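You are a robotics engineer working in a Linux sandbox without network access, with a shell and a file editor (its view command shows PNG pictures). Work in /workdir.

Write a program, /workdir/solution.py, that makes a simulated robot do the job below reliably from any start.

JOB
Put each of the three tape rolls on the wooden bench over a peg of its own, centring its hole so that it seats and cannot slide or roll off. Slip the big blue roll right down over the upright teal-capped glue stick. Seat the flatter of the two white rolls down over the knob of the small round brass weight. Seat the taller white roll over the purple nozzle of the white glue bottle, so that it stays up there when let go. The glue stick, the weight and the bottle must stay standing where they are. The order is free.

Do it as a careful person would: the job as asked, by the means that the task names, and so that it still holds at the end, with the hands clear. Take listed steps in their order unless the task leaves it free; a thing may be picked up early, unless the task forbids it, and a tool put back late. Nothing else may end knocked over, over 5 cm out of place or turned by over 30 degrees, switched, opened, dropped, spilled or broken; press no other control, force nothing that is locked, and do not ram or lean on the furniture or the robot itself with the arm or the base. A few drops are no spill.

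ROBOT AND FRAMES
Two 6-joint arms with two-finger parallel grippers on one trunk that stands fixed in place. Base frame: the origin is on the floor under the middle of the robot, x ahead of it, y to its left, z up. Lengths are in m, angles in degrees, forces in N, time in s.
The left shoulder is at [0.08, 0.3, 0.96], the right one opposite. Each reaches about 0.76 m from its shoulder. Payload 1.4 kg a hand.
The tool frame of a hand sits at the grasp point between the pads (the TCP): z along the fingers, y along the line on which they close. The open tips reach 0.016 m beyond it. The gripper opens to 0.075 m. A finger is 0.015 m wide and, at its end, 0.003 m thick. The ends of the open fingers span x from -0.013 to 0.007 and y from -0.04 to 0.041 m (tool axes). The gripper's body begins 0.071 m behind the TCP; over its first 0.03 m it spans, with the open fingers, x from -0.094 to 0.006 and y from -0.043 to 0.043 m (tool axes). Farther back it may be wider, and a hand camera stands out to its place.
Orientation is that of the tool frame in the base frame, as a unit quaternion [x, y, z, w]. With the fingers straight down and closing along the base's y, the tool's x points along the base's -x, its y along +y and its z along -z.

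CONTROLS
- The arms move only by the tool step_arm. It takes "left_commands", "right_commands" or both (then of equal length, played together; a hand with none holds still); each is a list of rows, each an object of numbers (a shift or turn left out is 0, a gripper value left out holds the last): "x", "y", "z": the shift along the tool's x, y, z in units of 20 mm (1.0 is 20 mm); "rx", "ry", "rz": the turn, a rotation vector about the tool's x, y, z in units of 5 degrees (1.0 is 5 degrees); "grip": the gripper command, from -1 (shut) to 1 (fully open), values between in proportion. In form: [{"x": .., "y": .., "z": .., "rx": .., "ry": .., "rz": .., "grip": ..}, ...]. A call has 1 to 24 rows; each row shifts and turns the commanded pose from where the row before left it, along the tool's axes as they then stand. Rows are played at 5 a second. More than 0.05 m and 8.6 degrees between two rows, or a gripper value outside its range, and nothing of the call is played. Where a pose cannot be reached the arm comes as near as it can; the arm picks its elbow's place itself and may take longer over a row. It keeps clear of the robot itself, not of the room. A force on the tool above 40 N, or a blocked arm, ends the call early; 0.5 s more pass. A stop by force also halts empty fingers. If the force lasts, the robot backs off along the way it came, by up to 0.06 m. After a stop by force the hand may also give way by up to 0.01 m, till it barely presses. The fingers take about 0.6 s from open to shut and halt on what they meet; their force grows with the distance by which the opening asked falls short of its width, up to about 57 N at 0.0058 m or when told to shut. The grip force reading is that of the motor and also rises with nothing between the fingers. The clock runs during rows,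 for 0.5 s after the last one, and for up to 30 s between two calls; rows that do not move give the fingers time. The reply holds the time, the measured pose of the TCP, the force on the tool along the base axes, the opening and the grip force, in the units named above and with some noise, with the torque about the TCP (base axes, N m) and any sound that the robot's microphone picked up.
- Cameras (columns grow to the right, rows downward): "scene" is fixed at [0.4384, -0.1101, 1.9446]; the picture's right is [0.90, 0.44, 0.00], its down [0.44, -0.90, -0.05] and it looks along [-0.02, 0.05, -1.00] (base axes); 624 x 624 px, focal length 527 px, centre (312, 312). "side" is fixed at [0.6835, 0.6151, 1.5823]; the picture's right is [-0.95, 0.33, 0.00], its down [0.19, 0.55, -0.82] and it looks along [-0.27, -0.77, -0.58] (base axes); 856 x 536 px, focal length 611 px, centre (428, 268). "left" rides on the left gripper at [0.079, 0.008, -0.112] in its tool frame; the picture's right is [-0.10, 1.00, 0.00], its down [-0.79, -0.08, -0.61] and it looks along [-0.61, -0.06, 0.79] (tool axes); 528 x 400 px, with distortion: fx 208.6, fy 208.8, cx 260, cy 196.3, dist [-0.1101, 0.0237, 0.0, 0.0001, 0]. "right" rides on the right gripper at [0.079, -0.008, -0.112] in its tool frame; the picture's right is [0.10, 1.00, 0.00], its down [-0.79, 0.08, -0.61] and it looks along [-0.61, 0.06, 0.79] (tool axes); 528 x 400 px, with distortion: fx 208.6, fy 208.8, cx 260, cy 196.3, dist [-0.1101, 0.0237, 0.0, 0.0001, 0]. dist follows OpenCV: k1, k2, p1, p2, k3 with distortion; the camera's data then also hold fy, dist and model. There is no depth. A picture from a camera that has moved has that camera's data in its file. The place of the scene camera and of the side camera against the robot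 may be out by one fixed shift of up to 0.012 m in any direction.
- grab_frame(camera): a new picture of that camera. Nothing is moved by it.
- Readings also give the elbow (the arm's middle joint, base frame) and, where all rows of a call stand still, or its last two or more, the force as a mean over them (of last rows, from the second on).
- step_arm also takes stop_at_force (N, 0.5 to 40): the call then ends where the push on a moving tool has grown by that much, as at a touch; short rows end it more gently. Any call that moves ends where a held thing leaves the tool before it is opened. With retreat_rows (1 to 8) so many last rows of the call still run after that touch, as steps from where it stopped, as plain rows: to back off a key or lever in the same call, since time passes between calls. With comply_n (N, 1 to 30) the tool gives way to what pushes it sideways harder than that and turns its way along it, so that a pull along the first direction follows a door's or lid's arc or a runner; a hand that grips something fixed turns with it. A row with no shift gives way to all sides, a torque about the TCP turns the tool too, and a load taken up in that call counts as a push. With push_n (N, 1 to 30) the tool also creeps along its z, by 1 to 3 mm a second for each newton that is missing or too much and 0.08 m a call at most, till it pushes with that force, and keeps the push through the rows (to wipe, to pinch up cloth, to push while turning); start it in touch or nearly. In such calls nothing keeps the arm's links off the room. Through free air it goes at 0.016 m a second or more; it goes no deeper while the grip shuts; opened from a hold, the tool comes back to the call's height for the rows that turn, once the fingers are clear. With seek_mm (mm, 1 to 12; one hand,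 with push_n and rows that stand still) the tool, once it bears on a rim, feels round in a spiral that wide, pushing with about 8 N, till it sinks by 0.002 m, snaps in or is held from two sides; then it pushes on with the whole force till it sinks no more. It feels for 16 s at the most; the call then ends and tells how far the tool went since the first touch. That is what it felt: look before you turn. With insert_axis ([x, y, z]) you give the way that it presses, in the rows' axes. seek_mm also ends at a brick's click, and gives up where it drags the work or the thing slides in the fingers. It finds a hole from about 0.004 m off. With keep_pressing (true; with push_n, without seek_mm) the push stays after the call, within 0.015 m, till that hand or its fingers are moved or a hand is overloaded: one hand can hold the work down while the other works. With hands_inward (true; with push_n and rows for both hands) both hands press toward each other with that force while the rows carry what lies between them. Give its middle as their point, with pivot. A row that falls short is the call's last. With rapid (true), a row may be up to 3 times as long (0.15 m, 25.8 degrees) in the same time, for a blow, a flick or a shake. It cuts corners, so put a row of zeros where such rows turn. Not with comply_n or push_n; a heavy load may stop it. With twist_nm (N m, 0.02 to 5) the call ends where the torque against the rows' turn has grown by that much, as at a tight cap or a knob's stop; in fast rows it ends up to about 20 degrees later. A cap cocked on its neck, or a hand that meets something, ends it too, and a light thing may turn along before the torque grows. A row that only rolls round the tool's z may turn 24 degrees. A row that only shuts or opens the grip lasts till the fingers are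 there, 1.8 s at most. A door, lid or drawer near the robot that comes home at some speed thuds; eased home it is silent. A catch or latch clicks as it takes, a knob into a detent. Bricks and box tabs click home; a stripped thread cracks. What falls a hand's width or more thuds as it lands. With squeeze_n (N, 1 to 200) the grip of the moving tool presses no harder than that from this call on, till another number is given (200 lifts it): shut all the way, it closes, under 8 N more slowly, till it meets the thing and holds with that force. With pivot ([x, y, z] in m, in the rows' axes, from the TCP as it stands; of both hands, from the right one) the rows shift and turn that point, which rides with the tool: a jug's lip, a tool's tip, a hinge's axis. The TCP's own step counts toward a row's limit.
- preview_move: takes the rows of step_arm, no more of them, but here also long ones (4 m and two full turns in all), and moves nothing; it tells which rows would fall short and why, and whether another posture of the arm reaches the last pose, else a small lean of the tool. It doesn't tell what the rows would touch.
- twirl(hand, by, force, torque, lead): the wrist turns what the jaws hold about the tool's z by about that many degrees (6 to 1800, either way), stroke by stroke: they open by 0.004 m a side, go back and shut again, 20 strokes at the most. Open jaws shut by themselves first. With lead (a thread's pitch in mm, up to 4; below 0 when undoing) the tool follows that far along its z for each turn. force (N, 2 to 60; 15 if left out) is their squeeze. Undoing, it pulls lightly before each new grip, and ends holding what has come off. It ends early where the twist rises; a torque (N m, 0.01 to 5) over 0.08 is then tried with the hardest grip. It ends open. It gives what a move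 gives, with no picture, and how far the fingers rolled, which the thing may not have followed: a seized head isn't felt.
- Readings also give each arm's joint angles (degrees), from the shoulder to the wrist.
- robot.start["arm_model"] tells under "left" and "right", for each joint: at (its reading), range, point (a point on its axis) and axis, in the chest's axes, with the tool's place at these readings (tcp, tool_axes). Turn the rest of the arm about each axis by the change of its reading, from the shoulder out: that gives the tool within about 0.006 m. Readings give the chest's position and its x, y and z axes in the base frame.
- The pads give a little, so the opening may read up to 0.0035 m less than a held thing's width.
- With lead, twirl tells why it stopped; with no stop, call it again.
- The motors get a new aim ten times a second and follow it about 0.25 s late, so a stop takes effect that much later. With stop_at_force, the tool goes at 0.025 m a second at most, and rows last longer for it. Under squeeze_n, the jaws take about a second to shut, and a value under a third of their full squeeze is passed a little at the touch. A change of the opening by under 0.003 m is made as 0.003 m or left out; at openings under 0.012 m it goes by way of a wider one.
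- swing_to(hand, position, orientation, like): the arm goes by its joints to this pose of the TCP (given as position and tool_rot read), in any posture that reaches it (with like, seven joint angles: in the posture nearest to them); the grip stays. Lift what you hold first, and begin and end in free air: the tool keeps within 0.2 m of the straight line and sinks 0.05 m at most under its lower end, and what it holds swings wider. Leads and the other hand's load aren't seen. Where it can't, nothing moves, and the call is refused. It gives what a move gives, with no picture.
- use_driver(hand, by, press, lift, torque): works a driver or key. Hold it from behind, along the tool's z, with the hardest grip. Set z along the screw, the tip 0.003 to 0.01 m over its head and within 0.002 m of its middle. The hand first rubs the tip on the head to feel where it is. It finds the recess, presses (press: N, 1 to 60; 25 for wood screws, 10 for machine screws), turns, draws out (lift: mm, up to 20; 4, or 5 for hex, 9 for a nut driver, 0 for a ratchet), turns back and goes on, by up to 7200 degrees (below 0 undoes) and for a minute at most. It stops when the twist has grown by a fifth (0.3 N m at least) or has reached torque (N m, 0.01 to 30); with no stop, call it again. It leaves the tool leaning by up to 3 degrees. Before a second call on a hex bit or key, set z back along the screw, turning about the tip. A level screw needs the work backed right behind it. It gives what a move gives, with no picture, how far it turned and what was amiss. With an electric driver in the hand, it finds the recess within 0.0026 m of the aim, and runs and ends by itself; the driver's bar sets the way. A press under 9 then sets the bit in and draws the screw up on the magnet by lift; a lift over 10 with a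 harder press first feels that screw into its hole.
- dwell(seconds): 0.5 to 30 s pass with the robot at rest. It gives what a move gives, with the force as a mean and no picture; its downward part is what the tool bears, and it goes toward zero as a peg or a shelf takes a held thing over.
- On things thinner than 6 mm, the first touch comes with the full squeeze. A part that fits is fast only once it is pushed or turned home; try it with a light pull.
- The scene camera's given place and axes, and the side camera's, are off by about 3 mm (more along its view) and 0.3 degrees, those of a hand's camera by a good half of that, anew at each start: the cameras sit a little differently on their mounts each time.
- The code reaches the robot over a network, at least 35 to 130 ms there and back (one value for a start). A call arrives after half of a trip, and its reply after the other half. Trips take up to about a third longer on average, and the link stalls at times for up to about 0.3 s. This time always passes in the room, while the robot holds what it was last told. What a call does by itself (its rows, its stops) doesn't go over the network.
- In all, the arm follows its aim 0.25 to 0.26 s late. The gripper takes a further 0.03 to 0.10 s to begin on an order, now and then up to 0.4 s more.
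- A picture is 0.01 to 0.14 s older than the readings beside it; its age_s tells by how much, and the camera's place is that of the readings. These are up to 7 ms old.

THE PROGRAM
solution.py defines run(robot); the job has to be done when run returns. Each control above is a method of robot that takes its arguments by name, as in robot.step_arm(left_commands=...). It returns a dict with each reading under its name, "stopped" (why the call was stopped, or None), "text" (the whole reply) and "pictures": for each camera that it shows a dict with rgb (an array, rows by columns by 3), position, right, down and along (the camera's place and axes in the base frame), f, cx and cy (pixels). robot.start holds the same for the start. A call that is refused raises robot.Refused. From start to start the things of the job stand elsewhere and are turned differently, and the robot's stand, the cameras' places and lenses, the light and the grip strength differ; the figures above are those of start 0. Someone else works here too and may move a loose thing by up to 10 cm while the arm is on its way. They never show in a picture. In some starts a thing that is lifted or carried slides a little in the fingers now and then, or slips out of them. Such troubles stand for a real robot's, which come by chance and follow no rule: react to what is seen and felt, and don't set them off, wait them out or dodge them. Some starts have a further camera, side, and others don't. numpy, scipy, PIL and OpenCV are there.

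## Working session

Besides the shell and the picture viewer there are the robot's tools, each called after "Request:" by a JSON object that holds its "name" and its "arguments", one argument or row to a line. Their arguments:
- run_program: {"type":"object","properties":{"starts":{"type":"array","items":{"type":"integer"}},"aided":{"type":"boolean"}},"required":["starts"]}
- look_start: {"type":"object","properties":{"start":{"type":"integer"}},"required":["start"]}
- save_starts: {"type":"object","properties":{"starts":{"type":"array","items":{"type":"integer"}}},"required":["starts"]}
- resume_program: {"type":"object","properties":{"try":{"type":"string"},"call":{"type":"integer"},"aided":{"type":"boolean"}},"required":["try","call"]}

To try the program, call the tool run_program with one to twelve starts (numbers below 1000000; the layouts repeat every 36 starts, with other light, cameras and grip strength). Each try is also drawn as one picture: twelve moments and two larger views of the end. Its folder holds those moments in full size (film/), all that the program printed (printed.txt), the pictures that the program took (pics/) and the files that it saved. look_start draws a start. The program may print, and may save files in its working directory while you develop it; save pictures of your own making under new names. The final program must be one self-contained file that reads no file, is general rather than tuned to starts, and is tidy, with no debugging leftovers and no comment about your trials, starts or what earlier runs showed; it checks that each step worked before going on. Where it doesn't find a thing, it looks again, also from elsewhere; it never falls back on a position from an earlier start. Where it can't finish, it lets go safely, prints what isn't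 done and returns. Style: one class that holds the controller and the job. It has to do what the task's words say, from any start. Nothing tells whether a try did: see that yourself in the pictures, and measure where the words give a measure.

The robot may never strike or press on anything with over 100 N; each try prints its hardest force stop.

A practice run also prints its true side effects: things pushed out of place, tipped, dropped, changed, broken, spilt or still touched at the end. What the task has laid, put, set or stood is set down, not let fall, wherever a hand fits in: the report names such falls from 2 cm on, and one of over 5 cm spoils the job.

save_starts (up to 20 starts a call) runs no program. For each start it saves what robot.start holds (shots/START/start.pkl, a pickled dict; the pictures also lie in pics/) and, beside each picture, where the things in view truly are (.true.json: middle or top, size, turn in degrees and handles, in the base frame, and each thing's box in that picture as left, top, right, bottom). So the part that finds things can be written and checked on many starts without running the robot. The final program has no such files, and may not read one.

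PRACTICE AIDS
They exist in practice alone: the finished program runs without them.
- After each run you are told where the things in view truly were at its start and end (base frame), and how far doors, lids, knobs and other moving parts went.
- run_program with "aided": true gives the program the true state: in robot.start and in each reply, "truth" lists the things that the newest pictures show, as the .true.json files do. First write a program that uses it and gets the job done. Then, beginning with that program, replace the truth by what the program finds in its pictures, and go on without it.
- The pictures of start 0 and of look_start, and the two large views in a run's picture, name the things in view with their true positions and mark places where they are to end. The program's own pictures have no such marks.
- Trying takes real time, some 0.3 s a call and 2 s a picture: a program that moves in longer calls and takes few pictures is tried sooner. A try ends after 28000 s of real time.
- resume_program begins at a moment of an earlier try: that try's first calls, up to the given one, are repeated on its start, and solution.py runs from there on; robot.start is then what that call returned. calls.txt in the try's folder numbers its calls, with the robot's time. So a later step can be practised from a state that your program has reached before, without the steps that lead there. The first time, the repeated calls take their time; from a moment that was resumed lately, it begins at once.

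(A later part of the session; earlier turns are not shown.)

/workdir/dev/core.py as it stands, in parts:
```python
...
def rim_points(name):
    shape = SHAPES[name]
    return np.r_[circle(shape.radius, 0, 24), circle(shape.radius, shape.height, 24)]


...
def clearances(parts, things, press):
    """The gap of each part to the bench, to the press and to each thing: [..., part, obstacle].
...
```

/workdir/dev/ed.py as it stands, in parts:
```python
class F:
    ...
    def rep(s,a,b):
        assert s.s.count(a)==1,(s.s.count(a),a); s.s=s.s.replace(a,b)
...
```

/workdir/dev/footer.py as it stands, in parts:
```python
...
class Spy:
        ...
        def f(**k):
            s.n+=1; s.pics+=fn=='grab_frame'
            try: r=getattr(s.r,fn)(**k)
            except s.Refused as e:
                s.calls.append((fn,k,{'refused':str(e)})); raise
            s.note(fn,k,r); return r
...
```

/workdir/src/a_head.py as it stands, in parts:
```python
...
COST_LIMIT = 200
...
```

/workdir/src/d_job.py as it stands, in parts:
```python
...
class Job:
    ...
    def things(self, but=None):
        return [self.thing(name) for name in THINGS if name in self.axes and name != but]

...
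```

```bash
cd /workdir && awk 'length>100{print FILENAME": "FNR": "$0}' src/*.py; sed -n 615,636p src/d_job.py; sed -n 780,800p src/d_job.py; wc -l src/*.py; cat build.py
```

```text
src/d_job.py: 632:         return min(orders, key=lambda plans: round(sum(min(p.cost, COST_LIMIT) for p in plans), 1))[0]
src/d_job.py: 790:         gaps = clearances([(spots[:, None] + rim_points(load.name), 0.01)], self.things(), self.press)
        plans = []
        for pinch, arm in product(PINCHES[name], ARMS):
            if all(shortfall(pinch) < plan.cost for plan in plans):
                plans.append(best_pitch(arm, pinch, np.arange(12, 80, 3) * DEG))
        if all(plan.cost > COST_LIMIT / 5 for plan in plans):
            plans += [best_pitch(plan.arm, plan.pinch, plan.pitch + np.arange(-3, 4) * DEG)
                      for plan in plans if plan.cost < 3 * COST_LIMIT]
        return min(plans, key=lambda plan: plan.cost)

    def choose(self, names):
        """The plan for the roll to do next, in the order that leaves the most room for all."""
        plan = lru_cache(maxsize=None)(self.plan)
        orders = [[plan(name, frozenset(order[:i])) for i, name in enumerate(order)]
                  for order in permutations(names)]
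        orders = [plans for plans in orders if plans and plans[0].cost < COST_LIMIT]
        if not orders:
            return None
        return min(orders, key=lambda plans: round(sum(min(p.cost, COST_LIMIT) for p in plans), 1))[0]

    def plan_seat(self):
        """Decides where on its peg the carried roll is to be let go, and how it leans there."""
        load = self.load
            self.lift(arm, max(rise - self.height(), 0))
            self.loosen(peg, 1, [MM, MM, 0])
        raise RuntimeError(f"the {name} doesn't go over the {peg}")

    def put_back(self):
        """Sets the carried roll down on a free spot near to where it was taken from."""
        load, leans, steps = self.load, np.arange(-30, 31, 3) * DEG, np.arange(-5, 6) * 0.02
        self.look("scene")
        self.look(load.arm)
        spots = grid(load.home[0] + steps, load.home[1] + steps, [BENCH])
        gaps = clearances([(spots[:, None] + rim_points(load.name), 0.01)], self.things(), self.press)
        costs = crowding(gaps[..., 1:]) + 100 * (before_bench(self.press, spots) > -0.05)
        spot = pose(spots[np.argmin(costs + norm(spots - load.home) / 0.02)])
        slants = slanted(load.name, SHAPES[load.name].radius, leans)
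        costs, headings = self.rate(load.arm, spot, straight_down(), slants @ load.grasp,
                                    HANDLING[load.name].release, self.things())
        spot = spot @ (headings @ slants)[np.argmin(costs + (leans / (4 * DEG)) ** 2)]
        self.travel(load.arm, pose(0.04 * UP) @ spot @ load.grasp)
        for height in (0.01, 0.001):
            self.look(load.arm)
            self.bring(pose(height * UP) @ spot)
  235 src/a_head.py
  357 src/b_vision.py
  159 src/c_arm.py
  845 src/d_job.py
 1596 total
import sys
parts=[open('/workdir/src/'+n).read().strip('\n') for n in ('a_head.py','b_vision.py','c_arm.py','d_job.py')]
s='\n\n\n'.join(parts)+'\n'
open('/workdir/dev/core.py','w').write(s)
if 'final' not in sys.argv:
    s+='\n\n'+open('/workdir/dev/footer.py').read()
    for a in sys.argv[1:]: s+='\n\n'+open('/workdir/dev/'+a).read()
open('/workdir/solution.py','w').write(s)
```

```bash
cd /workdir && python3 - <<'E'
import sys; sys.path.insert(0,'/workdir/dev')
from ed import *
with F('src/d_job.py') as f:
    f.rep("""        if not orders:
            return None
        return min(orders, key=lambda plans: round(sum(min(p.cost, COST_LIMIT) for p in plans), 1))[0]
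""","""        totals = [round(sum(min(p.cost, COST_LIMIT) for p in plans), 1) for plans in orders]
        return orders[np.argmin(totals)][0] if orders else None
""")
    f.rep("""        gaps = clearances([(spots[:, None] + rim_points(load.name), 0.01)], self.things(), self.press)
""","""        rims = spots[:, None] + rim_points(load.name)
        gaps = clearances([(rims, 0.01)], self.things(), self.press)
""")
E
awk 'length>100{print FILENAME": "FNR": "$0}' src/*.py; cat src/a_head.py src/b_vision.py
```

```text
"""Puts three tape rolls over their pegs: a glue stick, a brass weight and a glue bottle.

Rolls and pegs are round, so each is found by fitting the outline of its profile to a picture.
One Kalman filter holds their places together with the errors of the arms and the cameras.
A roll is gripped with the hand pitched forward as far as the reach to its peg asks, and is
lowered in short steps while the hand's camera watches both the roll and the peg.
"""
from functools import lru_cache, partial
from itertools import cycle, permutations, product
from types import SimpleNamespace as Record

import cv2
import numpy as np
from scipy.spatial.transform import Rotation

MM = 0.001
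DEG = np.pi / 180
AHEAD, LEFT, UP = np.eye(3)
BENCH = 0.88
ARMS = ("left", "right")
PEG_OF = {"blue roll": "glue stick", "flat roll": "weight", "tall roll": "bottle"}
TWIN = {"flat roll": "tall roll", "tall roll": "flat roll"}
WHITES = set(TWIN)
THINGS = ("blue roll", "weight", "glue stick", "bottle", "tall roll", "flat roll")

SHARP, SMOOTH, FAINT = 1, 0, -1
SIDE, TOP = 0, 1


def in_metres(**lengths):
    return Record(**{name: length * MM for name, length in lengths.items()})


def round_shape(colour, roughness, profile, paint, columns, body=None):
    """A solid of revolution, given in mm as (radius, height) pairs and true to its roughness.

    profile: its section, with how each corner shows. paint: circles that bear its colour.
    columns: cylinders that enclose it. body: section of a part that only hides other things.
    """
    profile = np.array(profile, float) * [MM, MM, 1]
    solids = [profile] + ([np.array(body) * MM] if body else [])
    return Record(colour=colour, profile=profile, solids=solids, columns=np.array(columns) * MM,
                  paint=np.array(paint) * [MM, MM, 1], radius=profile[:, 0].max(),
                  height=profile[:, 1].max(), roughness=roughness * MM)


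SHAPES = {
    "blue roll": round_shape(
        "blue", 1.2,
        [(38, 0, SHARP), (55.9, 0, SHARP), (55.9, 24.8, SHARP), (41.1, 24.9, SHARP),
         (38, 24.9, SHARP), (38, 0, SHARP)],
        paint=[(48, 25, TOP), (56, 12, SIDE)], columns=[(56, 25)]),
    "flat roll": round_shape(
        "white", 0.7,
        [(12.5, 0, FAINT), (25.9, 0, SHARP), (26, 11.7, SHARP), (13.8, 11.8, SHARP),
         (12.5, 11.8, FAINT), (12.5, 0, FAINT)],
        paint=[(20, 12, TOP), (26, 6, SIDE)], columns=[(26, 12.5)]),
    "tall roll": round_shape(
        "white", 0.7,
        [(12.4, 0, FAINT), (24.4, 0, SHARP), (24.7, 24.3, SHARP), (13, 24.4, SHARP),
         (12.4, 24.4, FAINT), (12.4, 0, FAINT)],
        paint=[(19, 24.6, TOP), (25, 7, SIDE), (25, 18, SIDE)], columns=[(25, 25)]),
    "weight": round_shape(
        "brass", 0.4,
        [(0, 0, SMOOTH), (24.4, 0, SMOOTH), (24.4, 1.6, SMOOTH), (24.6, 17.8, SMOOTH),
         (23.8, 18.9, SMOOTH), (6.4, 22.4, SMOOTH), (6, 31.9, SMOOTH), (11.5, 36.9, SMOOTH),
         (11.9, 40.2, SMOOTH), (11.2, 42.2, SMOOTH), (10, 43.1, SMOOTH), (0, 44, SMOOTH)],
        paint=[(17, 20.5, TOP), (6, 43.7, TOP), (24.6, 10, SIDE), (11.9, 39, SIDE)],
        columns=[(25, 21), (12, 44)]),
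    "glue stick": round_shape(
        "teal", 0.4,
        [(0, 0, SMOOTH), (12, 0, SMOOTH), (12.6, 11.8, SMOOTH), (12.1, 14.2, SMOOTH),
         (12.2, 59.1, SHARP), (12.4, 94.1, SMOOTH), (10.7, 96, SMOOTH), (9.2, 96.6, SMOOTH),
         (0, 96.8, SMOOTH)],
        paint=[(7, 97, TOP), (12.4, 68, SIDE), (12.5, 85, SIDE)], columns=[(12.5, 97)]),
    "bottle": round_shape(
        "purple", 0.4,
        [(0, 133, SMOOTH), (14.4, 132.9, SHARP), (14.3, 147.7, SMOOTH), (7.3, 150.4, SMOOTH),
         (3.3, 174.5, SMOOTH), (0, 175, SMOOTH)],
        paint=[(9, 150, TOP), (14.5, 140, SIDE), (5.6, 162, SIDE)],
        columns=[(33, 110), (24, 125), (15, 150), (7, 175)],
        body=[(0, 0), (32, 0), (32, 103), (13, 128), (13, 132), (0, 132)]),
}

# The screw press as boxes about its middle: half depth, half width, height.
PRESS = np.array([(112, 175, 24), (103, 140, 100), (28, 172, 245), (20, 152, 360)]) * MM
PRESS_TO_BENCH_EDGE = 0.455

# A finger in the tool frame: z, its two edges along x, and its thickness there.
FINGER = np.array([(16, -4, 6, 3), (5, -15, 7, 5), (-7, -26, 8, 7.5), (-21, -38, 9, 11.5),
                   (-38, -52, 10, 17), (-54, -95, 11, 22), (-66, -95, 12, 22)]) * MM
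# The corners of a fingertip's outline, as the hand's camera sees it.
FINGERTIP = np.array([(-26.4, 0.9, -7.1), (-15.1, 0.2, 4.9), (-4.7, 0.3, 16.2), (5.5, 0.4, 16.2),
                      (5.7, 2.8, 16.5), (6, 4.8, 4.9), (4.9, 7.6, -7.2)]) * MM
FULL_OPENING = 0.075
PAD = np.array([1, 0, 10]) * MM
LOWER_TIP = np.array([6, 0, 16]) * MM
SQUEEZE = 25

# How each roll is handled, in mm. width: what the fingers close on; tip: height of their tips
# over its underside; approach, release: the openings; seat: its height on the peg; top: how far
# the peg stands out over that; hover: the height over the seat from which it comes down;
# ledge: the radius that it rests on; play: its room round the peg; pivot: the height in its
# hole about which it is leant.
HANDLING = {
    "blue roll": in_metres(width=19, tip=5, approach=42, release=27,
                           seat=0, top=97, hover=128, ledge=56, play=25, pivot=12),
    "flat roll": in_metres(width=51, tip=2, approach=70, release=66,
                           seat=21, top=23.5, hover=44, ledge=13, play=0.6, pivot=0),
    "tall roll": in_metres(width=48, tip=5, approach=70, release=66,
                           seat=150, top=25, hover=46, ledge=14, play=5, pivot=0),
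}
# Where the pads may pinch a roll: beyond its axis, beside it (the blue one by its wall), and
# higher than usual.
PINCHES = {"blue roll": np.array([(6, 45.5, 0), (6, -45.5, 0)]) * MM,
           "flat roll": np.array([(0, 0, 0), (-5.5, 0, 4)]) * MM,
           "tall roll": np.zeros((1, 3))}
ENTRY_LEAN = {"blue roll": 0, "flat roll": 7 * DEG, "tall roll": 0}
LEAN_PER_HEIGHT = 0.13 * DEG / MM
COST_LIMIT = 200
SURE = 0.6

SHOULDER = {"left": np.array([0.06, 0.3, 0.96]), "right": np.array([0.06, -0.3, 0.96])}
JOINT_AXES = (UP, LEFT, LEFT, LEFT, AHEAD, UP)
LINKS = np.array([(20, 0, 0), (0, 0, 264), (0, 0, 252.24), (0, 0, 74), (0, 0, 0),
                  (44, 0, 166.3)]) * MM
JOINT_LIMITS = np.array([(-140, 140), (-86, 116), (9, 159), (-72, 99), (-86, 86),
                         (-116, 116)]) * DEG
JOINT_SLACK = np.array([0.22, 0.78, 0.55, 0.42, 0.28, 0.22]) * DEG
LEAST_STEP = np.array([0.05, 0.05, 0.07, 0.1, 0.2, 0.4]) * DEG

# What the filter estimates, with the standard deviations that it starts from.
CAMERA_ERRORS = {"shift": [8 * MM] * 3, "turn": [0.3 * DEG] * 3}
ARM_ERRORS = {"shift": np.array([1.5, 1.5, 2.8]) * MM, "turn": [0.25 * DEG] * 3,
              "base": [10 * MM] * 3, "joints": np.array([0.7, 0.9, 0.9, 3.5, 2.5, 2.5]) * DEG,
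              "sag": np.array([0, 2, 2, 4, 0, 0]) * DEG,
              "wobble": np.array([0.1, 0.1, 0.2, 0.2, 0.15, 0.15]) * DEG, "drift": [0.5 * MM] * 3}


# ---------------------------------------------------------------- geometry

def norm(v):
    return np.linalg.norm(v, axis=-1)


def unit(v):
    return v / np.maximum(norm(v), 1e-12)[..., None]


def turn(vector):
    matrices = Rotation.from_rotvec(np.reshape(vector, (-1, 3))).as_matrix()
    return matrices.reshape(*np.shape(vector), 3)


def turn_about(axis, angles):
    return turn(np.multiply.outer(angles, axis))


def turn_of(matrix):
    return Rotation.from_matrix(matrix).as_rotvec()


def tilt_to(axis):
    """The shortest rotation that takes the vertical to this axis."""
    return turn(unit(np.cross(UP, axis)) * tilt_of(axis))


def tilt_of(axis):
    return np.arccos(np.clip(axis[2], -1, 1))


def pose(position=(0, 0, 0), rotation=np.eye(3)):
    shape = np.broadcast_shapes(np.shape(position)[:-1], np.shape(rotation)[:-2])
    frames = np.tile(np.eye(4), (*shape, 1, 1))
    frames[..., :3, :3], frames[..., :3, 3] = rotation, position
    return frames


def swivel(axis, angles):
    return pose(rotation=turn_about(axis, angles))


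def transform(frames, points):
    return points @ np.swapaxes(frames[..., :3, :3], -1, -2) + frames[..., None, :3, 3]


def straight_path(start, end, stride, fewest=0):
    """Poses from start to end, at most a stride apart and closer together near the ends."""
    shift, twist = (end - start)[:3, 3], turn_of(end[:3, :3] @ start[:3, :3].T)
    count = int(max(1.5 * norm(shift) / stride, 0.3 * norm(twist) / DEG, fewest)) + 1
    share = np.arange(1, count + 1)[:, None] / count
    share = share * share * (3 - 2 * share)
    return pose(start[:3, 3] + share * shift, turn(share * twist) @ start[:3, :3])


def circle(radius, height, count):
    a = np.linspace(0, 2 * np.pi, count, endpoint=False)
    return np.stack([radius * np.cos(a), radius * np.sin(a), np.full(count, height)], 1)


def cone(tilt, count):
    return circle(np.sin(tilt), np.cos(tilt), count)


def grid(*axes):
    return np.stack(np.meshgrid(*axes, indexing="ij"), -1).reshape(-1, len(axes))


def placed(name, foot, axis=UP):
    """A thing at a pose: the middle of its underside and the direction of its axis."""
    return Record(name=name, shape=SHAPES[name], foot=np.array(foot, float), axis=np.array(axis))


def hides(thing, eye, points):
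    """Which of the points the thing hides from the eye."""
    frame = tilt_to(thing.axis)
    start = (points - thing.foot) @ frame
    ray = unit(eye - points) @ frame
    hit = np.zeros(len(points), bool)
    for solid in thing.shape.solids:
        r0, z0 = solid[:-1, 0], solid[:-1, 1]
        dr, dz = np.diff(solid[:, 0]), np.diff(solid[:, 1])
        dz = np.where(np.abs(dz) < 1e-5, 1e-5, dz)
        radius, slope = r0 + dr / dz * (start[:, 2:] - z0), dr / dz * ray[:, 2:]
        a = (ray[:, :2] ** 2).sum(1)[:, None] - slope ** 2
        b = (ray[:, :2] * start[:, :2]).sum(1)[:, None] - radius * slope
        root = b * b - a * ((start[:, :2] ** 2).sum(1)[:, None] - radius ** 2)
        for sign in (-1, 1):
            t = (sign * np.sqrt(np.maximum(root, 0)) - b) / np.where(a == 0, 1e-12, a)
            share = (start[:, 2:] + t * ray[:, 2:] - z0) / dz
            hit |= ((root > 0) & (t > 0.6 * MM) & (t < norm(eye - points)[:, None])
                    & (share >= 0) & (share <= 1)).any(1)
    return hit


# ---------------------------------------------------------------- pictures

def make_view(picture):
    u, _, vt = np.linalg.svd(np.array([picture[k] for k in ("right", "down", "along")], float).T)
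    dist = picture.get("dist")
    rgb = np.ascontiguousarray(picture["rgb"], np.uint8)
    return Record(rgb=rgb, eye=np.array(picture["position"], float), axes=u @ vt,
                  focal=np.array([picture["f"], picture.get("fy", picture["f"])], float),
                  centre=np.array([picture["cx"], picture["cy"]], float) - 0.5,
                  dist=np.zeros(5) if dist is None else np.array(dist, float),
                  covered=np.zeros(rgb.shape[:2], np.uint8))


def distort(view, xy):
    k1, k2, p1, p2, k3 = view.dist
    x, y = xy[..., 0], xy[..., 1]
    r2 = x * x + y * y
    gain = 1 + r2 * (k1 + r2 * (k2 + r2 * k3))
    bent = [x * gain + 2 * p1 * x * y + p2 * (r2 + 2 * x * x),
            y * gain + 2 * p2 * x * y + p1 * (r2 + 2 * y * y)]
    return np.stack(bent, -1) * view.focal + view.centre


def undistort(view, pixels):
    xy = (pixels - view.centre) / view.focal
    for _ in range(25):
        xy = xy + 0.8 * (pixels - distort(view, xy)) / view.focal
    return xy


def project(view, points):
    local = (points - view.eye) @ view.axes
    return distort(view, np.clip(local[..., :2] / np.maximum(local[..., 2:], 1e-4), -3, 3))


def in_camera(view, point, covariance):
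    return (point - view.eye) @ view.axes, view.axes.T @ covariance @ view.axes


def pixel_values(image, pixels):
    index = np.rint(pixels).astype(int)
    return image[index[..., 1].clip(0, image.shape[0] - 1),
                 index[..., 0].clip(0, image.shape[1] - 1)]


def in_sight(view, points, others=()):
    """Which points lie in the picture, hidden neither by the robot nor by the other things."""
    pixels = project(view, points)
    seen = ((pixels > 3) & (pixels < np.array(view.covered.shape[::-1]) - 4)).all(-1)
    seen &= pixel_values(view.covered, pixels) == 0
    for other in others:
        seen &= ~hides(other, view.eye, points)
    return seen


def wood_colour(view, things):
    """The colour of the bench top in this picture, if enough of it shows."""
    points = grid(np.arange(0.42, 0.68, 0.01), np.arange(-0.25, 0.3, 0.01), [BENCH])
    colours = pixel_values(view.rgb, project(view, points[in_sight(view, points, things)]))
    colours = colours[colours[:, 0] < 250]
    return np.median(colours, axis=0) + 1.0 if len(colours) > 60 else None


def analyse(view, wood):
    """Adds maps of colour and of edge strength to a view; the bench sets the white balance."""
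    def above(value, low, high):
        return np.clip((value - low) / (high - low), 0, 1)

    image = view.rgb.astype(np.float32)
    view.lab = cv2.GaussianBlur(cv2.cvtColor(image / 255, cv2.COLOR_RGB2Lab), (0, 0), 0.6)
    view.lab *= np.float32([1, 1.5, 1.5])
    image = cv2.GaussianBlur(image, (0, 0), 0.7)
    r, g, b = cv2.split(image * np.float32(1 if wood is None else [200, 165, 135] / wood) + 4)
    view.colours = {
        "blue": above(b / r, 1.25, 1.5) * above(b / g, 1.15, 1.3) * above(g / r, 0.95, 1.1),
        "teal": above(g / r, 1.2, 1.45) * above(b / r, 1.1, 1.3) * above(g / b, 0.8, 0.9),
        "purple": above(b / g, 1.2, 1.45) * above(r / g, 1.05, 1.2),
        "brass": above(g / b, 1.45, 1.75) * above(r / g, 0.95, 1.05),
        "green": above(g / r, 0.95, 1.03) * above(g / b, 1.0, 1.08) * above(-r, -140, -115),
        "white": above(b / r, 0.71, 0.77) * above(r / b, 0.8, 0.9) * above(g, 75, 105),
    }
    dx, dy = (cv2.Sobel(view.lab, -1, *order) / 8 for order in ((1, 0), (0, 1)))
    slopes = [norm(dx * np.float32(np.cos(a)) + dy * np.float32(np.sin(a)))
              for a in np.arange(8) * np.pi / 8]
    view.edges = np.stack([cv2.GaussianBlur(s / (s + 4), (0, 0), 0.6) for s in slopes])


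def straight_edges(view):
    """The straight edges in a view, each as the rays (camera axes) to its two ends."""
    height, width = view.covered.shape
    cx, cy = view.centre
    span = undistort(view, np.array([[0, cy], [width - 1, cy], [cx, 0], [cx, height - 1]]))
    low, high, step = span.min(0), span.max(0), 1 / (1.3 * view.focal[0])
    plane = np.stack(np.meshgrid(*(np.arange(low[i], high[i], step) for i in (0, 1))), -1)
    grey = cv2.remap(cv2.cvtColor(view.rgb, cv2.COLOR_RGB2GRAY), np.float32(distort(view, plane)),
                     None, cv2.INTER_CUBIC, borderMode=cv2.BORDER_REPLICATE)
    ends = cv2.createLineSegmentDetector().detect(grey)[0]
    ends = np.zeros((0, 2, 2)) if ends is None else ends.reshape(-1, 2, 2).astype(float)
    ends = ends[norm(ends[:, 0] - ends[:, 1]) > 16] * step + low
    share = np.linspace(0.1, 0.9, 5)[:, None]
    along = distort(view, ends[:, :1] * share + ends[:, 1:] * (1 - share))
    ends = ends[pixel_values(view.covered, along).mean(1) < 0.3]
    return unit(np.concatenate([ends, np.ones((len(ends), 2, 1))], -1))


def room_axes(view):
    """The directions along which the furniture's edges run, from an overhead view."""
    rays = straight_edges(view) @ view.axes.T
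    run = np.diff(rays[..., :2] / rays[..., 2:], axis=1)[:, 0]
    tried = np.arange(-45, 45, 0.1) * DEG
    miss = (np.arctan2(run[:, 1], run[:, 0]) - tried[:, None] + 45 * DEG) % (90 * DEG) - 45 * DEG
    return turn_about(UP, tried[(np.exp(-(miss / DEG) ** 2) @ norm(run)).argmax()])


def square_to_room(view, room, doubt):
    """The turn of the camera that lines its straight edges up with the room, and its covariance."""
    ends = straight_edges(view)
    normal, middle = np.cross(ends[:, 0], ends[:, 1]), unit(ends.sum(1))
    noise = np.hypot(0.002, 1.2 / (norm(normal) * view.focal[0]) ** 1.5)
    rows, axes, prior = np.arange(len(ends)), view.axes, np.eye(3) / (5 * DEG) ** 2
    for slack in np.r_[np.geomspace(max(doubt, 0.5 * DEG), 0.15 * DEG, 14), 0, 0, 0]:
        planes = unit(normal) @ axes.T
        lever = np.sqrt(np.maximum(1 - (middle @ axes.T @ room) ** 2, 1e-4))
        misses = planes @ room / lever
        nearest = np.abs(misses).argmin(1)
        miss, lever = misses[rows, nearest], lever[rows, nearest]
        slope = np.cross(planes, room.T[nearest]) / lever[:, None]
        sigma = np.hypot(noise, slack)
        weight = (lever > 0.2) / (sigma * (1 + (miss / sigma / 2) ** 2)) ** 2
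        information = (slope.T * weight) @ slope + prior
        pull = slope.T @ (weight * miss) + prior @ turn_of(axes @ view.axes.T)
        axes = turn(-np.linalg.solve(information, pull)) @ axes
    if (np.abs(miss) < 3 * noise).sum() < 20:
        return None
    return turn_of(axes @ view.axes.T), 4 * np.linalg.inv(information)


def outline(view, thing):
    """Points and tangents along the thing's silhouette and sharp edges, as the view sees them."""
    profile, frame = thing.shape.profile, tilt_to(thing.axis)
    eye = (view.eye - thing.foot) @ frame
    out, bearing = max(np.hypot(eye[0], eye[1]), 1e-6), np.arctan2(eye[1], eye[0])
    distance = norm(eye - profile[:, 1].mean() * UP)
    spacing = 1.5 * max(distance, 0.08) / view.focal[0]
    sides = np.diff(profile[:, :2], axis=0)
    normals = unit(sides[:, ::-1] * [1, -1])
    points, tangents = [], []
    for i, (r, z, kind) in enumerate(profile[:-1]):
        if r > 0 and kind != FAINT:
            ring = circle(r, z, max(8, int(2 * np.pi * r / spacing)))
            toward = np.stack([ring[:, :2] @ eye[:2] / r - r, eye[2] - ring[:, 2]]) / distance
            before, after = normals[[i - 1, i]] @ toward > 0.035
            ring = ring[before | after if kind == SHARP else before != after]
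            points.append(ring)
            tangents.append(np.cross(UP, ring) / r)
        if normals[i, 0] > 0.3:
            cosine = (r - normals[i, 1] / normals[i, 0] * (eye[2] - z)) / out
            count = round(norm(sides[i]) * out / distance / spacing)
            if abs(cosine) < 1 and count:
                section = profile[i, :2] + np.outer((np.arange(count) + 0.5) / count, sides[i])
                for a in bearing + np.arccos(cosine) * np.array([-1, 1]):
                    plane = np.array([[np.cos(a), np.sin(a), 0], UP])
                    points.append(section @ plane)
                    tangents.append(np.tile(unit(sides[i]) @ plane, (count, 1)))
    points = np.concatenate(points) @ frame.T + thing.foot
    shown = ~hides(thing, view.eye, points)
    return points[shown], np.concatenate(tangents)[shown] @ frame.T


def picture_normals(view, points, tangents):
    along = unit(project(view, points + 0.1 * MM * tangents) - project(view, points))
    return along[:, ::-1] * [1, -1]


def crossing_rates(view, points, normals):
    """By how many pixels the points move along their normals for a shift along each axis."""
    motion = project(view, points + 1e-5 * np.eye(3)[:, None]) - project(view, points)
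    return (motion * normals).sum(-1).T / 1e-5


def visible_outline(view, thing, others):
    """The outline's points in sight, their normals in the picture, and their share of it."""
    points, tangents = outline(view, thing)
    seen = in_sight(view, points, others)
    share = seen.sum() / max(len(seen), 1)
    return points[seen], picture_normals(view, points[seen], tangents[seen]), share


def visible_paint(view, thing, others):
    """Points that show the thing's colour: those on its top and sides that face the camera."""
    frame, paint = tilt_to(thing.axis), thing.shape.paint
    points = np.concatenate([circle(r, z, 20) for r, z, _ in paint]) @ frame.T + thing.foot
    normals = np.concatenate([circle(TOP - face, face, 20) for face in paint[:, 2]])
    points = points[(normals @ frame.T * unit(view.eye - points)).sum(1) > 0.4]
    return points[in_sight(view, points, [thing, *others])]


def nearest_edges(view, pixels, normals, reach):
    """How far along each normal the picture has an edge (pixels), its strength and its weight."""
    steps = np.arange(-round(2 * reach) - 2, round(2 * reach) + 3) / 2
    lines = pixels[:, None] + normals[:, None] * steps[:, None]
    across = (normals[:, ::-1] * [1, -1])[:, None]
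    shades = sum(cv2.remap(view.lab, np.float32(lines + k * across), None, cv2.INTER_CUBIC,
                           borderMode=cv2.BORDER_REPLICATE) for k in (-1, 0, 1)) / 3
    slope, steps = norm(shades[:, 2:] - shades[:, :-2]), steps[2:-2]
    before, at, after = slope[:, :-2], slope[:, 1:-1], slope[:, 2:]
    merit = np.where((at >= before) & (at > after), at * np.exp(-(steps / reach) ** 2), 0)
    best = np.arange(len(pixels)), merit.argmax(1)
    bend = np.minimum(before[best] - 2 * at[best] + after[best], -1e-6)
    miss = steps[best[1]] + np.clip(0.25 * (before[best] - after[best]) / bend, -0.5, 0.5)
    strength = at[best] * (merit[best] > 0)
    return miss, strength, (np.minimum(strength / 6, 1) / (1 + (3 * miss / reach) ** 2) / 0.4) ** 2


def find_fingers(view, tool, opening):
    """Where the hand's own picture shows its grasp point, and the covariance. None if unclear."""
    corners = (FINGERTIP + opening / 2 * LEFT) * np.array([[[1, 1, 1]], [[1, -1, 1]]])
    starts, sides = corners[:, :-1], np.diff(corners, axis=1)
    points = transform(tool, np.linspace(starts + sides / 8, starts + sides * 7 / 8, 4))
    tangents = np.broadcast_to(unit(sides) @ tool[:3, :3].T, points.shape)
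    points, shift = points.reshape(-1, 3), np.zeros(3)
    normals = picture_normals(view, points, tangents.reshape(-1, 3))
    slope = crossing_rates(view, points, normals)
    for reach in (7, 7, 5, 4, 3, 2, 1.5, 1.5):
        miss, strength, weight = nearest_edges(view, project(view, points + shift), normals, reach)
        covariance = np.linalg.inv((slope.T * weight) @ slope + np.eye(3) / MM ** 2)
        shift += covariance @ slope.T @ (weight * miss)
    if np.mean((np.abs(miss) < 0.6) & (strength > 3)) < 0.7:
        return None
    ray = unit(tool[:3, 3] - view.eye)
    return tool[:3, 3] + shift, covariance + (0.05 * np.eye(3) + 4 * np.outer(ray, ray)) * MM ** 2


def rough_fit(view, thing, spread, others):
    """Shifts the thing, within the covariance spread, to where edges and colour agree best."""
    points, normals, _ = visible_outline(view, thing, others)
    if len(points) < 12:
        return thing
    points, normals = (a[::1 + len(points) // 120] for a in (points, normals))
    motion = crossing_rates(view, points, normals)
    root = 3.3 * np.linalg.cholesky(spread)
    squares, directions = np.linalg.eigh(root.T @ motion.T @ motion @ root / len(points))
    counts = np.minimum(np.sqrt(np.maximum(squares, 0)) / 0.8 + 0.5, [3, 18, 24]).astype(int)
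    trials = grid(*(np.arange(-n, n + 1) / max(n, 1) for n in counts))
    trials = trials[norm(trials) <= 1.01]
    shifts = (trials @ (root @ directions).T)[:, None]
    slant = np.rint(np.arctan2(normals[:, 1], normals[:, 0]) * 8 / np.pi).astype(int) % 8
    moved = project(view, points + shifts)
    merit = sum(pixel_values(view.edges[k], moved[:, slant == k]).sum(1) for k in range(8))
    merit = merit / len(points) - 0.04 * norm(trials) ** 2
    paint = visible_paint(view, thing, others)
    if len(paint):
        colour = view.colours[thing.shape.colour]
        merit += 0.4 * pixel_values(colour, project(view, paint + shifts)).mean(1)
    return placed(thing.name, thing.foot + shifts[merit.argmax(), 0], thing.axis)


def fit(view, guess, spread, others=(), tilt_doubt=1e-4, slack=2 * MM):
    """Fits a thing's outline to the picture near a guess. None if too little of it is in sight.

    The result also has its covariance, the share of its outline in sight, the share of that
    which lies on edges (support), how well its colour matches, and whether it counts as found.
    """
    thing = rough_fit(view, guess, spread, others)
    start = thing.foot
    prior = np.eye(5) / tilt_doubt ** 2
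    prior[:3, :3] = np.linalg.inv(4 * spread + np.eye(3) * slack ** 2)
    for reach in (4, 3.3, 2.7, 2, 2, 2):
        points, normals, share = visible_outline(view, thing, others)
        if len(points) < 16 or share < 0.2:
            return None
        ray = points.mean(0) - view.eye
        pixel = norm(ray) / view.focal[0]
        leeway = max(thing.shape.roughness / pixel, 0.75)
        miss, strength, weight = nearest_edges(view, project(view, points), normals, reach * leeway)
        slope, hinges = crossing_rates(view, points, normals), tilt_to(thing.axis)[:, :2]
        slope = np.hstack([slope, np.cross(points - thing.foot, slope) @ hinges])
        covariance = np.linalg.inv((slope.T * weight) @ slope + prior)
        gone = np.r_[thing.foot - start, np.cross(guess.axis, thing.axis) @ hinges]
        step = covariance @ (slope.T @ (weight * miss) - prior @ gone)
        thing = placed(thing.name, thing.foot + step[:3], turn(hinges @ step[3:]) @ thing.axis)
    paint = project(view, visible_paint(view, thing, others))
    colours = pixel_values(view.colours[thing.shape.colour], paint)
    size_doubt = np.hypot(0.15 * pixel, 0.8 * thing.shape.roughness)
    thing.covariance = (covariance[:3, :3] + np.eye(3) * (0.2 * pixel) ** 2
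                        + np.outer(ray, ray) * (size_doubt / thing.shape.radius) ** 2)
    thing.share = share
    thing.support = np.mean((np.abs(miss) < leeway) * np.clip(strength - 1, 0, 1))
    thing.match = colours.mean() if len(colours) else 0.0
    chance = (9 - 6 * thing.match) * leeway / len(points)
    thing.found = thing.support > 0.65 - 0.03 * thing.match + chance
    return thing


def poses_askew(view, guess):
    """Poses along the line of sight in which a roll leans on something, or lies on top of it."""
    shape = guess.shape
    ray = guess.foot + guess.axis * shape.height / 2 - view.eye
    for tilt, count, height in ((0, 1, 0), (0, 1, 0.02), (15, 6, 0), (32, 10, 0)):
        middle = BENCH + height + shape.height / 2 + shape.radius * np.sin(tilt * DEG)
        middle = view.eye + ray * np.clip((middle - view.eye[2]) / ray[2], 0.8, 1.2)
        for axis in cone(tilt * DEG, count):
            yield placed(guess.name, middle - axis * shape.height / 2, axis)


def fits_askew(view, guesses, others):
    """The good fits of a roll that is free to tilt."""
    spread = np.diag([7 * MM, 7 * MM, 5 * MM]) ** 2
    fits = (fit(view, guess, spread, others, 8 * DEG) for guess in guesses)
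    return [f for f in fits if f and f.support > 0.76 and f.share > 0.6
            and f.foot[2] - f.shape.radius * norm(f.axis[:2]) > BENCH - 0.02]


def search(view, name):
    """Places on the bench where a thing's colour shows in about its form, best first."""
    shape = SHAPES[name]
    colour = view.colours[shape.colour] * (view.covered == 0)
    colour[[0, -1]], colour[:, [0, -1]] = 0, 0
    feet = grid(np.arange(0.3, 0.95, 0.004), np.arange(-0.5, 0.6, 0.004), [BENCH])
    feet = feet[unit(view.eye - feet)[:, 2] > np.sin(13 * DEG)]
    radius, level, _ = shape.paint[0]
    for count, least in ((4, 0.2), (16, 0.45)):
        merit = pixel_values(colour, project(view, feet[:, None] + circle(radius, level, count)))
        feet, merit = feet[merit.mean(1) > least], merit.mean(1)[merit.mean(1) > least]
    blanks = [circle(shape.radius + 8 * MM, level, 16)]
    if name in PEG_OF:
        blanks.append(circle(0.6 * shape.profile[0, 0], level, 8))
    for blank in blanks:
        merit = merit - 0.6 * pixel_values(colour, project(view, feet[:, None] + blank)).mean(1)
    guesses = []
    while len(feet) and merit.max() > 0.2 and len(guesses) < 8:
        foot = feet[merit.argmax()]
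        guesses.append(placed(name, foot))
        apart = norm(feet - foot) > 0.025
        feet, merit = feet[apart], merit[apart]
    return guesses


def find_press(view, room):
    """The middle of the screw press, from the front of its dark green base. None if unseen."""
    step = 2 * MM
    xs, ys = np.arange(0.45, 1.1, step), np.arange(-0.6, 0.6, step)
    points = grid(xs, ys, [BENCH]) @ room.T
    seen = in_sight(view, points).reshape(len(xs), len(ys))
    pixels = project(view, points).reshape(len(xs), len(ys), 2)
    green = np.float32((2 * pixel_values(view.colours["green"], pixels) - 1) * seen)
    light = np.where(seen, np.log(pixel_values(view.lab, pixels)[..., 0] + 40), np.nan)
    ahead, across = np.float32(np.nan_to_num(np.gradient(light)))
    rim = 15
    area, front, sides = np.zeros((3, rim + 35, round(2 * PRESS[0, 1] / step) + 1), np.float32)
    area[:rim], area[rim:], front[rim], sides[rim:, 0], sides[rim:, -1] = -1, 1, -100, -100, 100
    merit = sum(cv2.matchTemplate(image, pattern, cv2.TM_CCORR)
                for image, pattern in ((green, area), (ahead, front), (across, sides)))
    i, j = np.unravel_index(merit.argmax(), merit.shape)
    if merit[i, j] < 0.3 * area.size:
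        return None
    return room @ [xs[i + rim] + PRESS[0, 0], ys[j] + PRESS[0, 1], BENCH]
```

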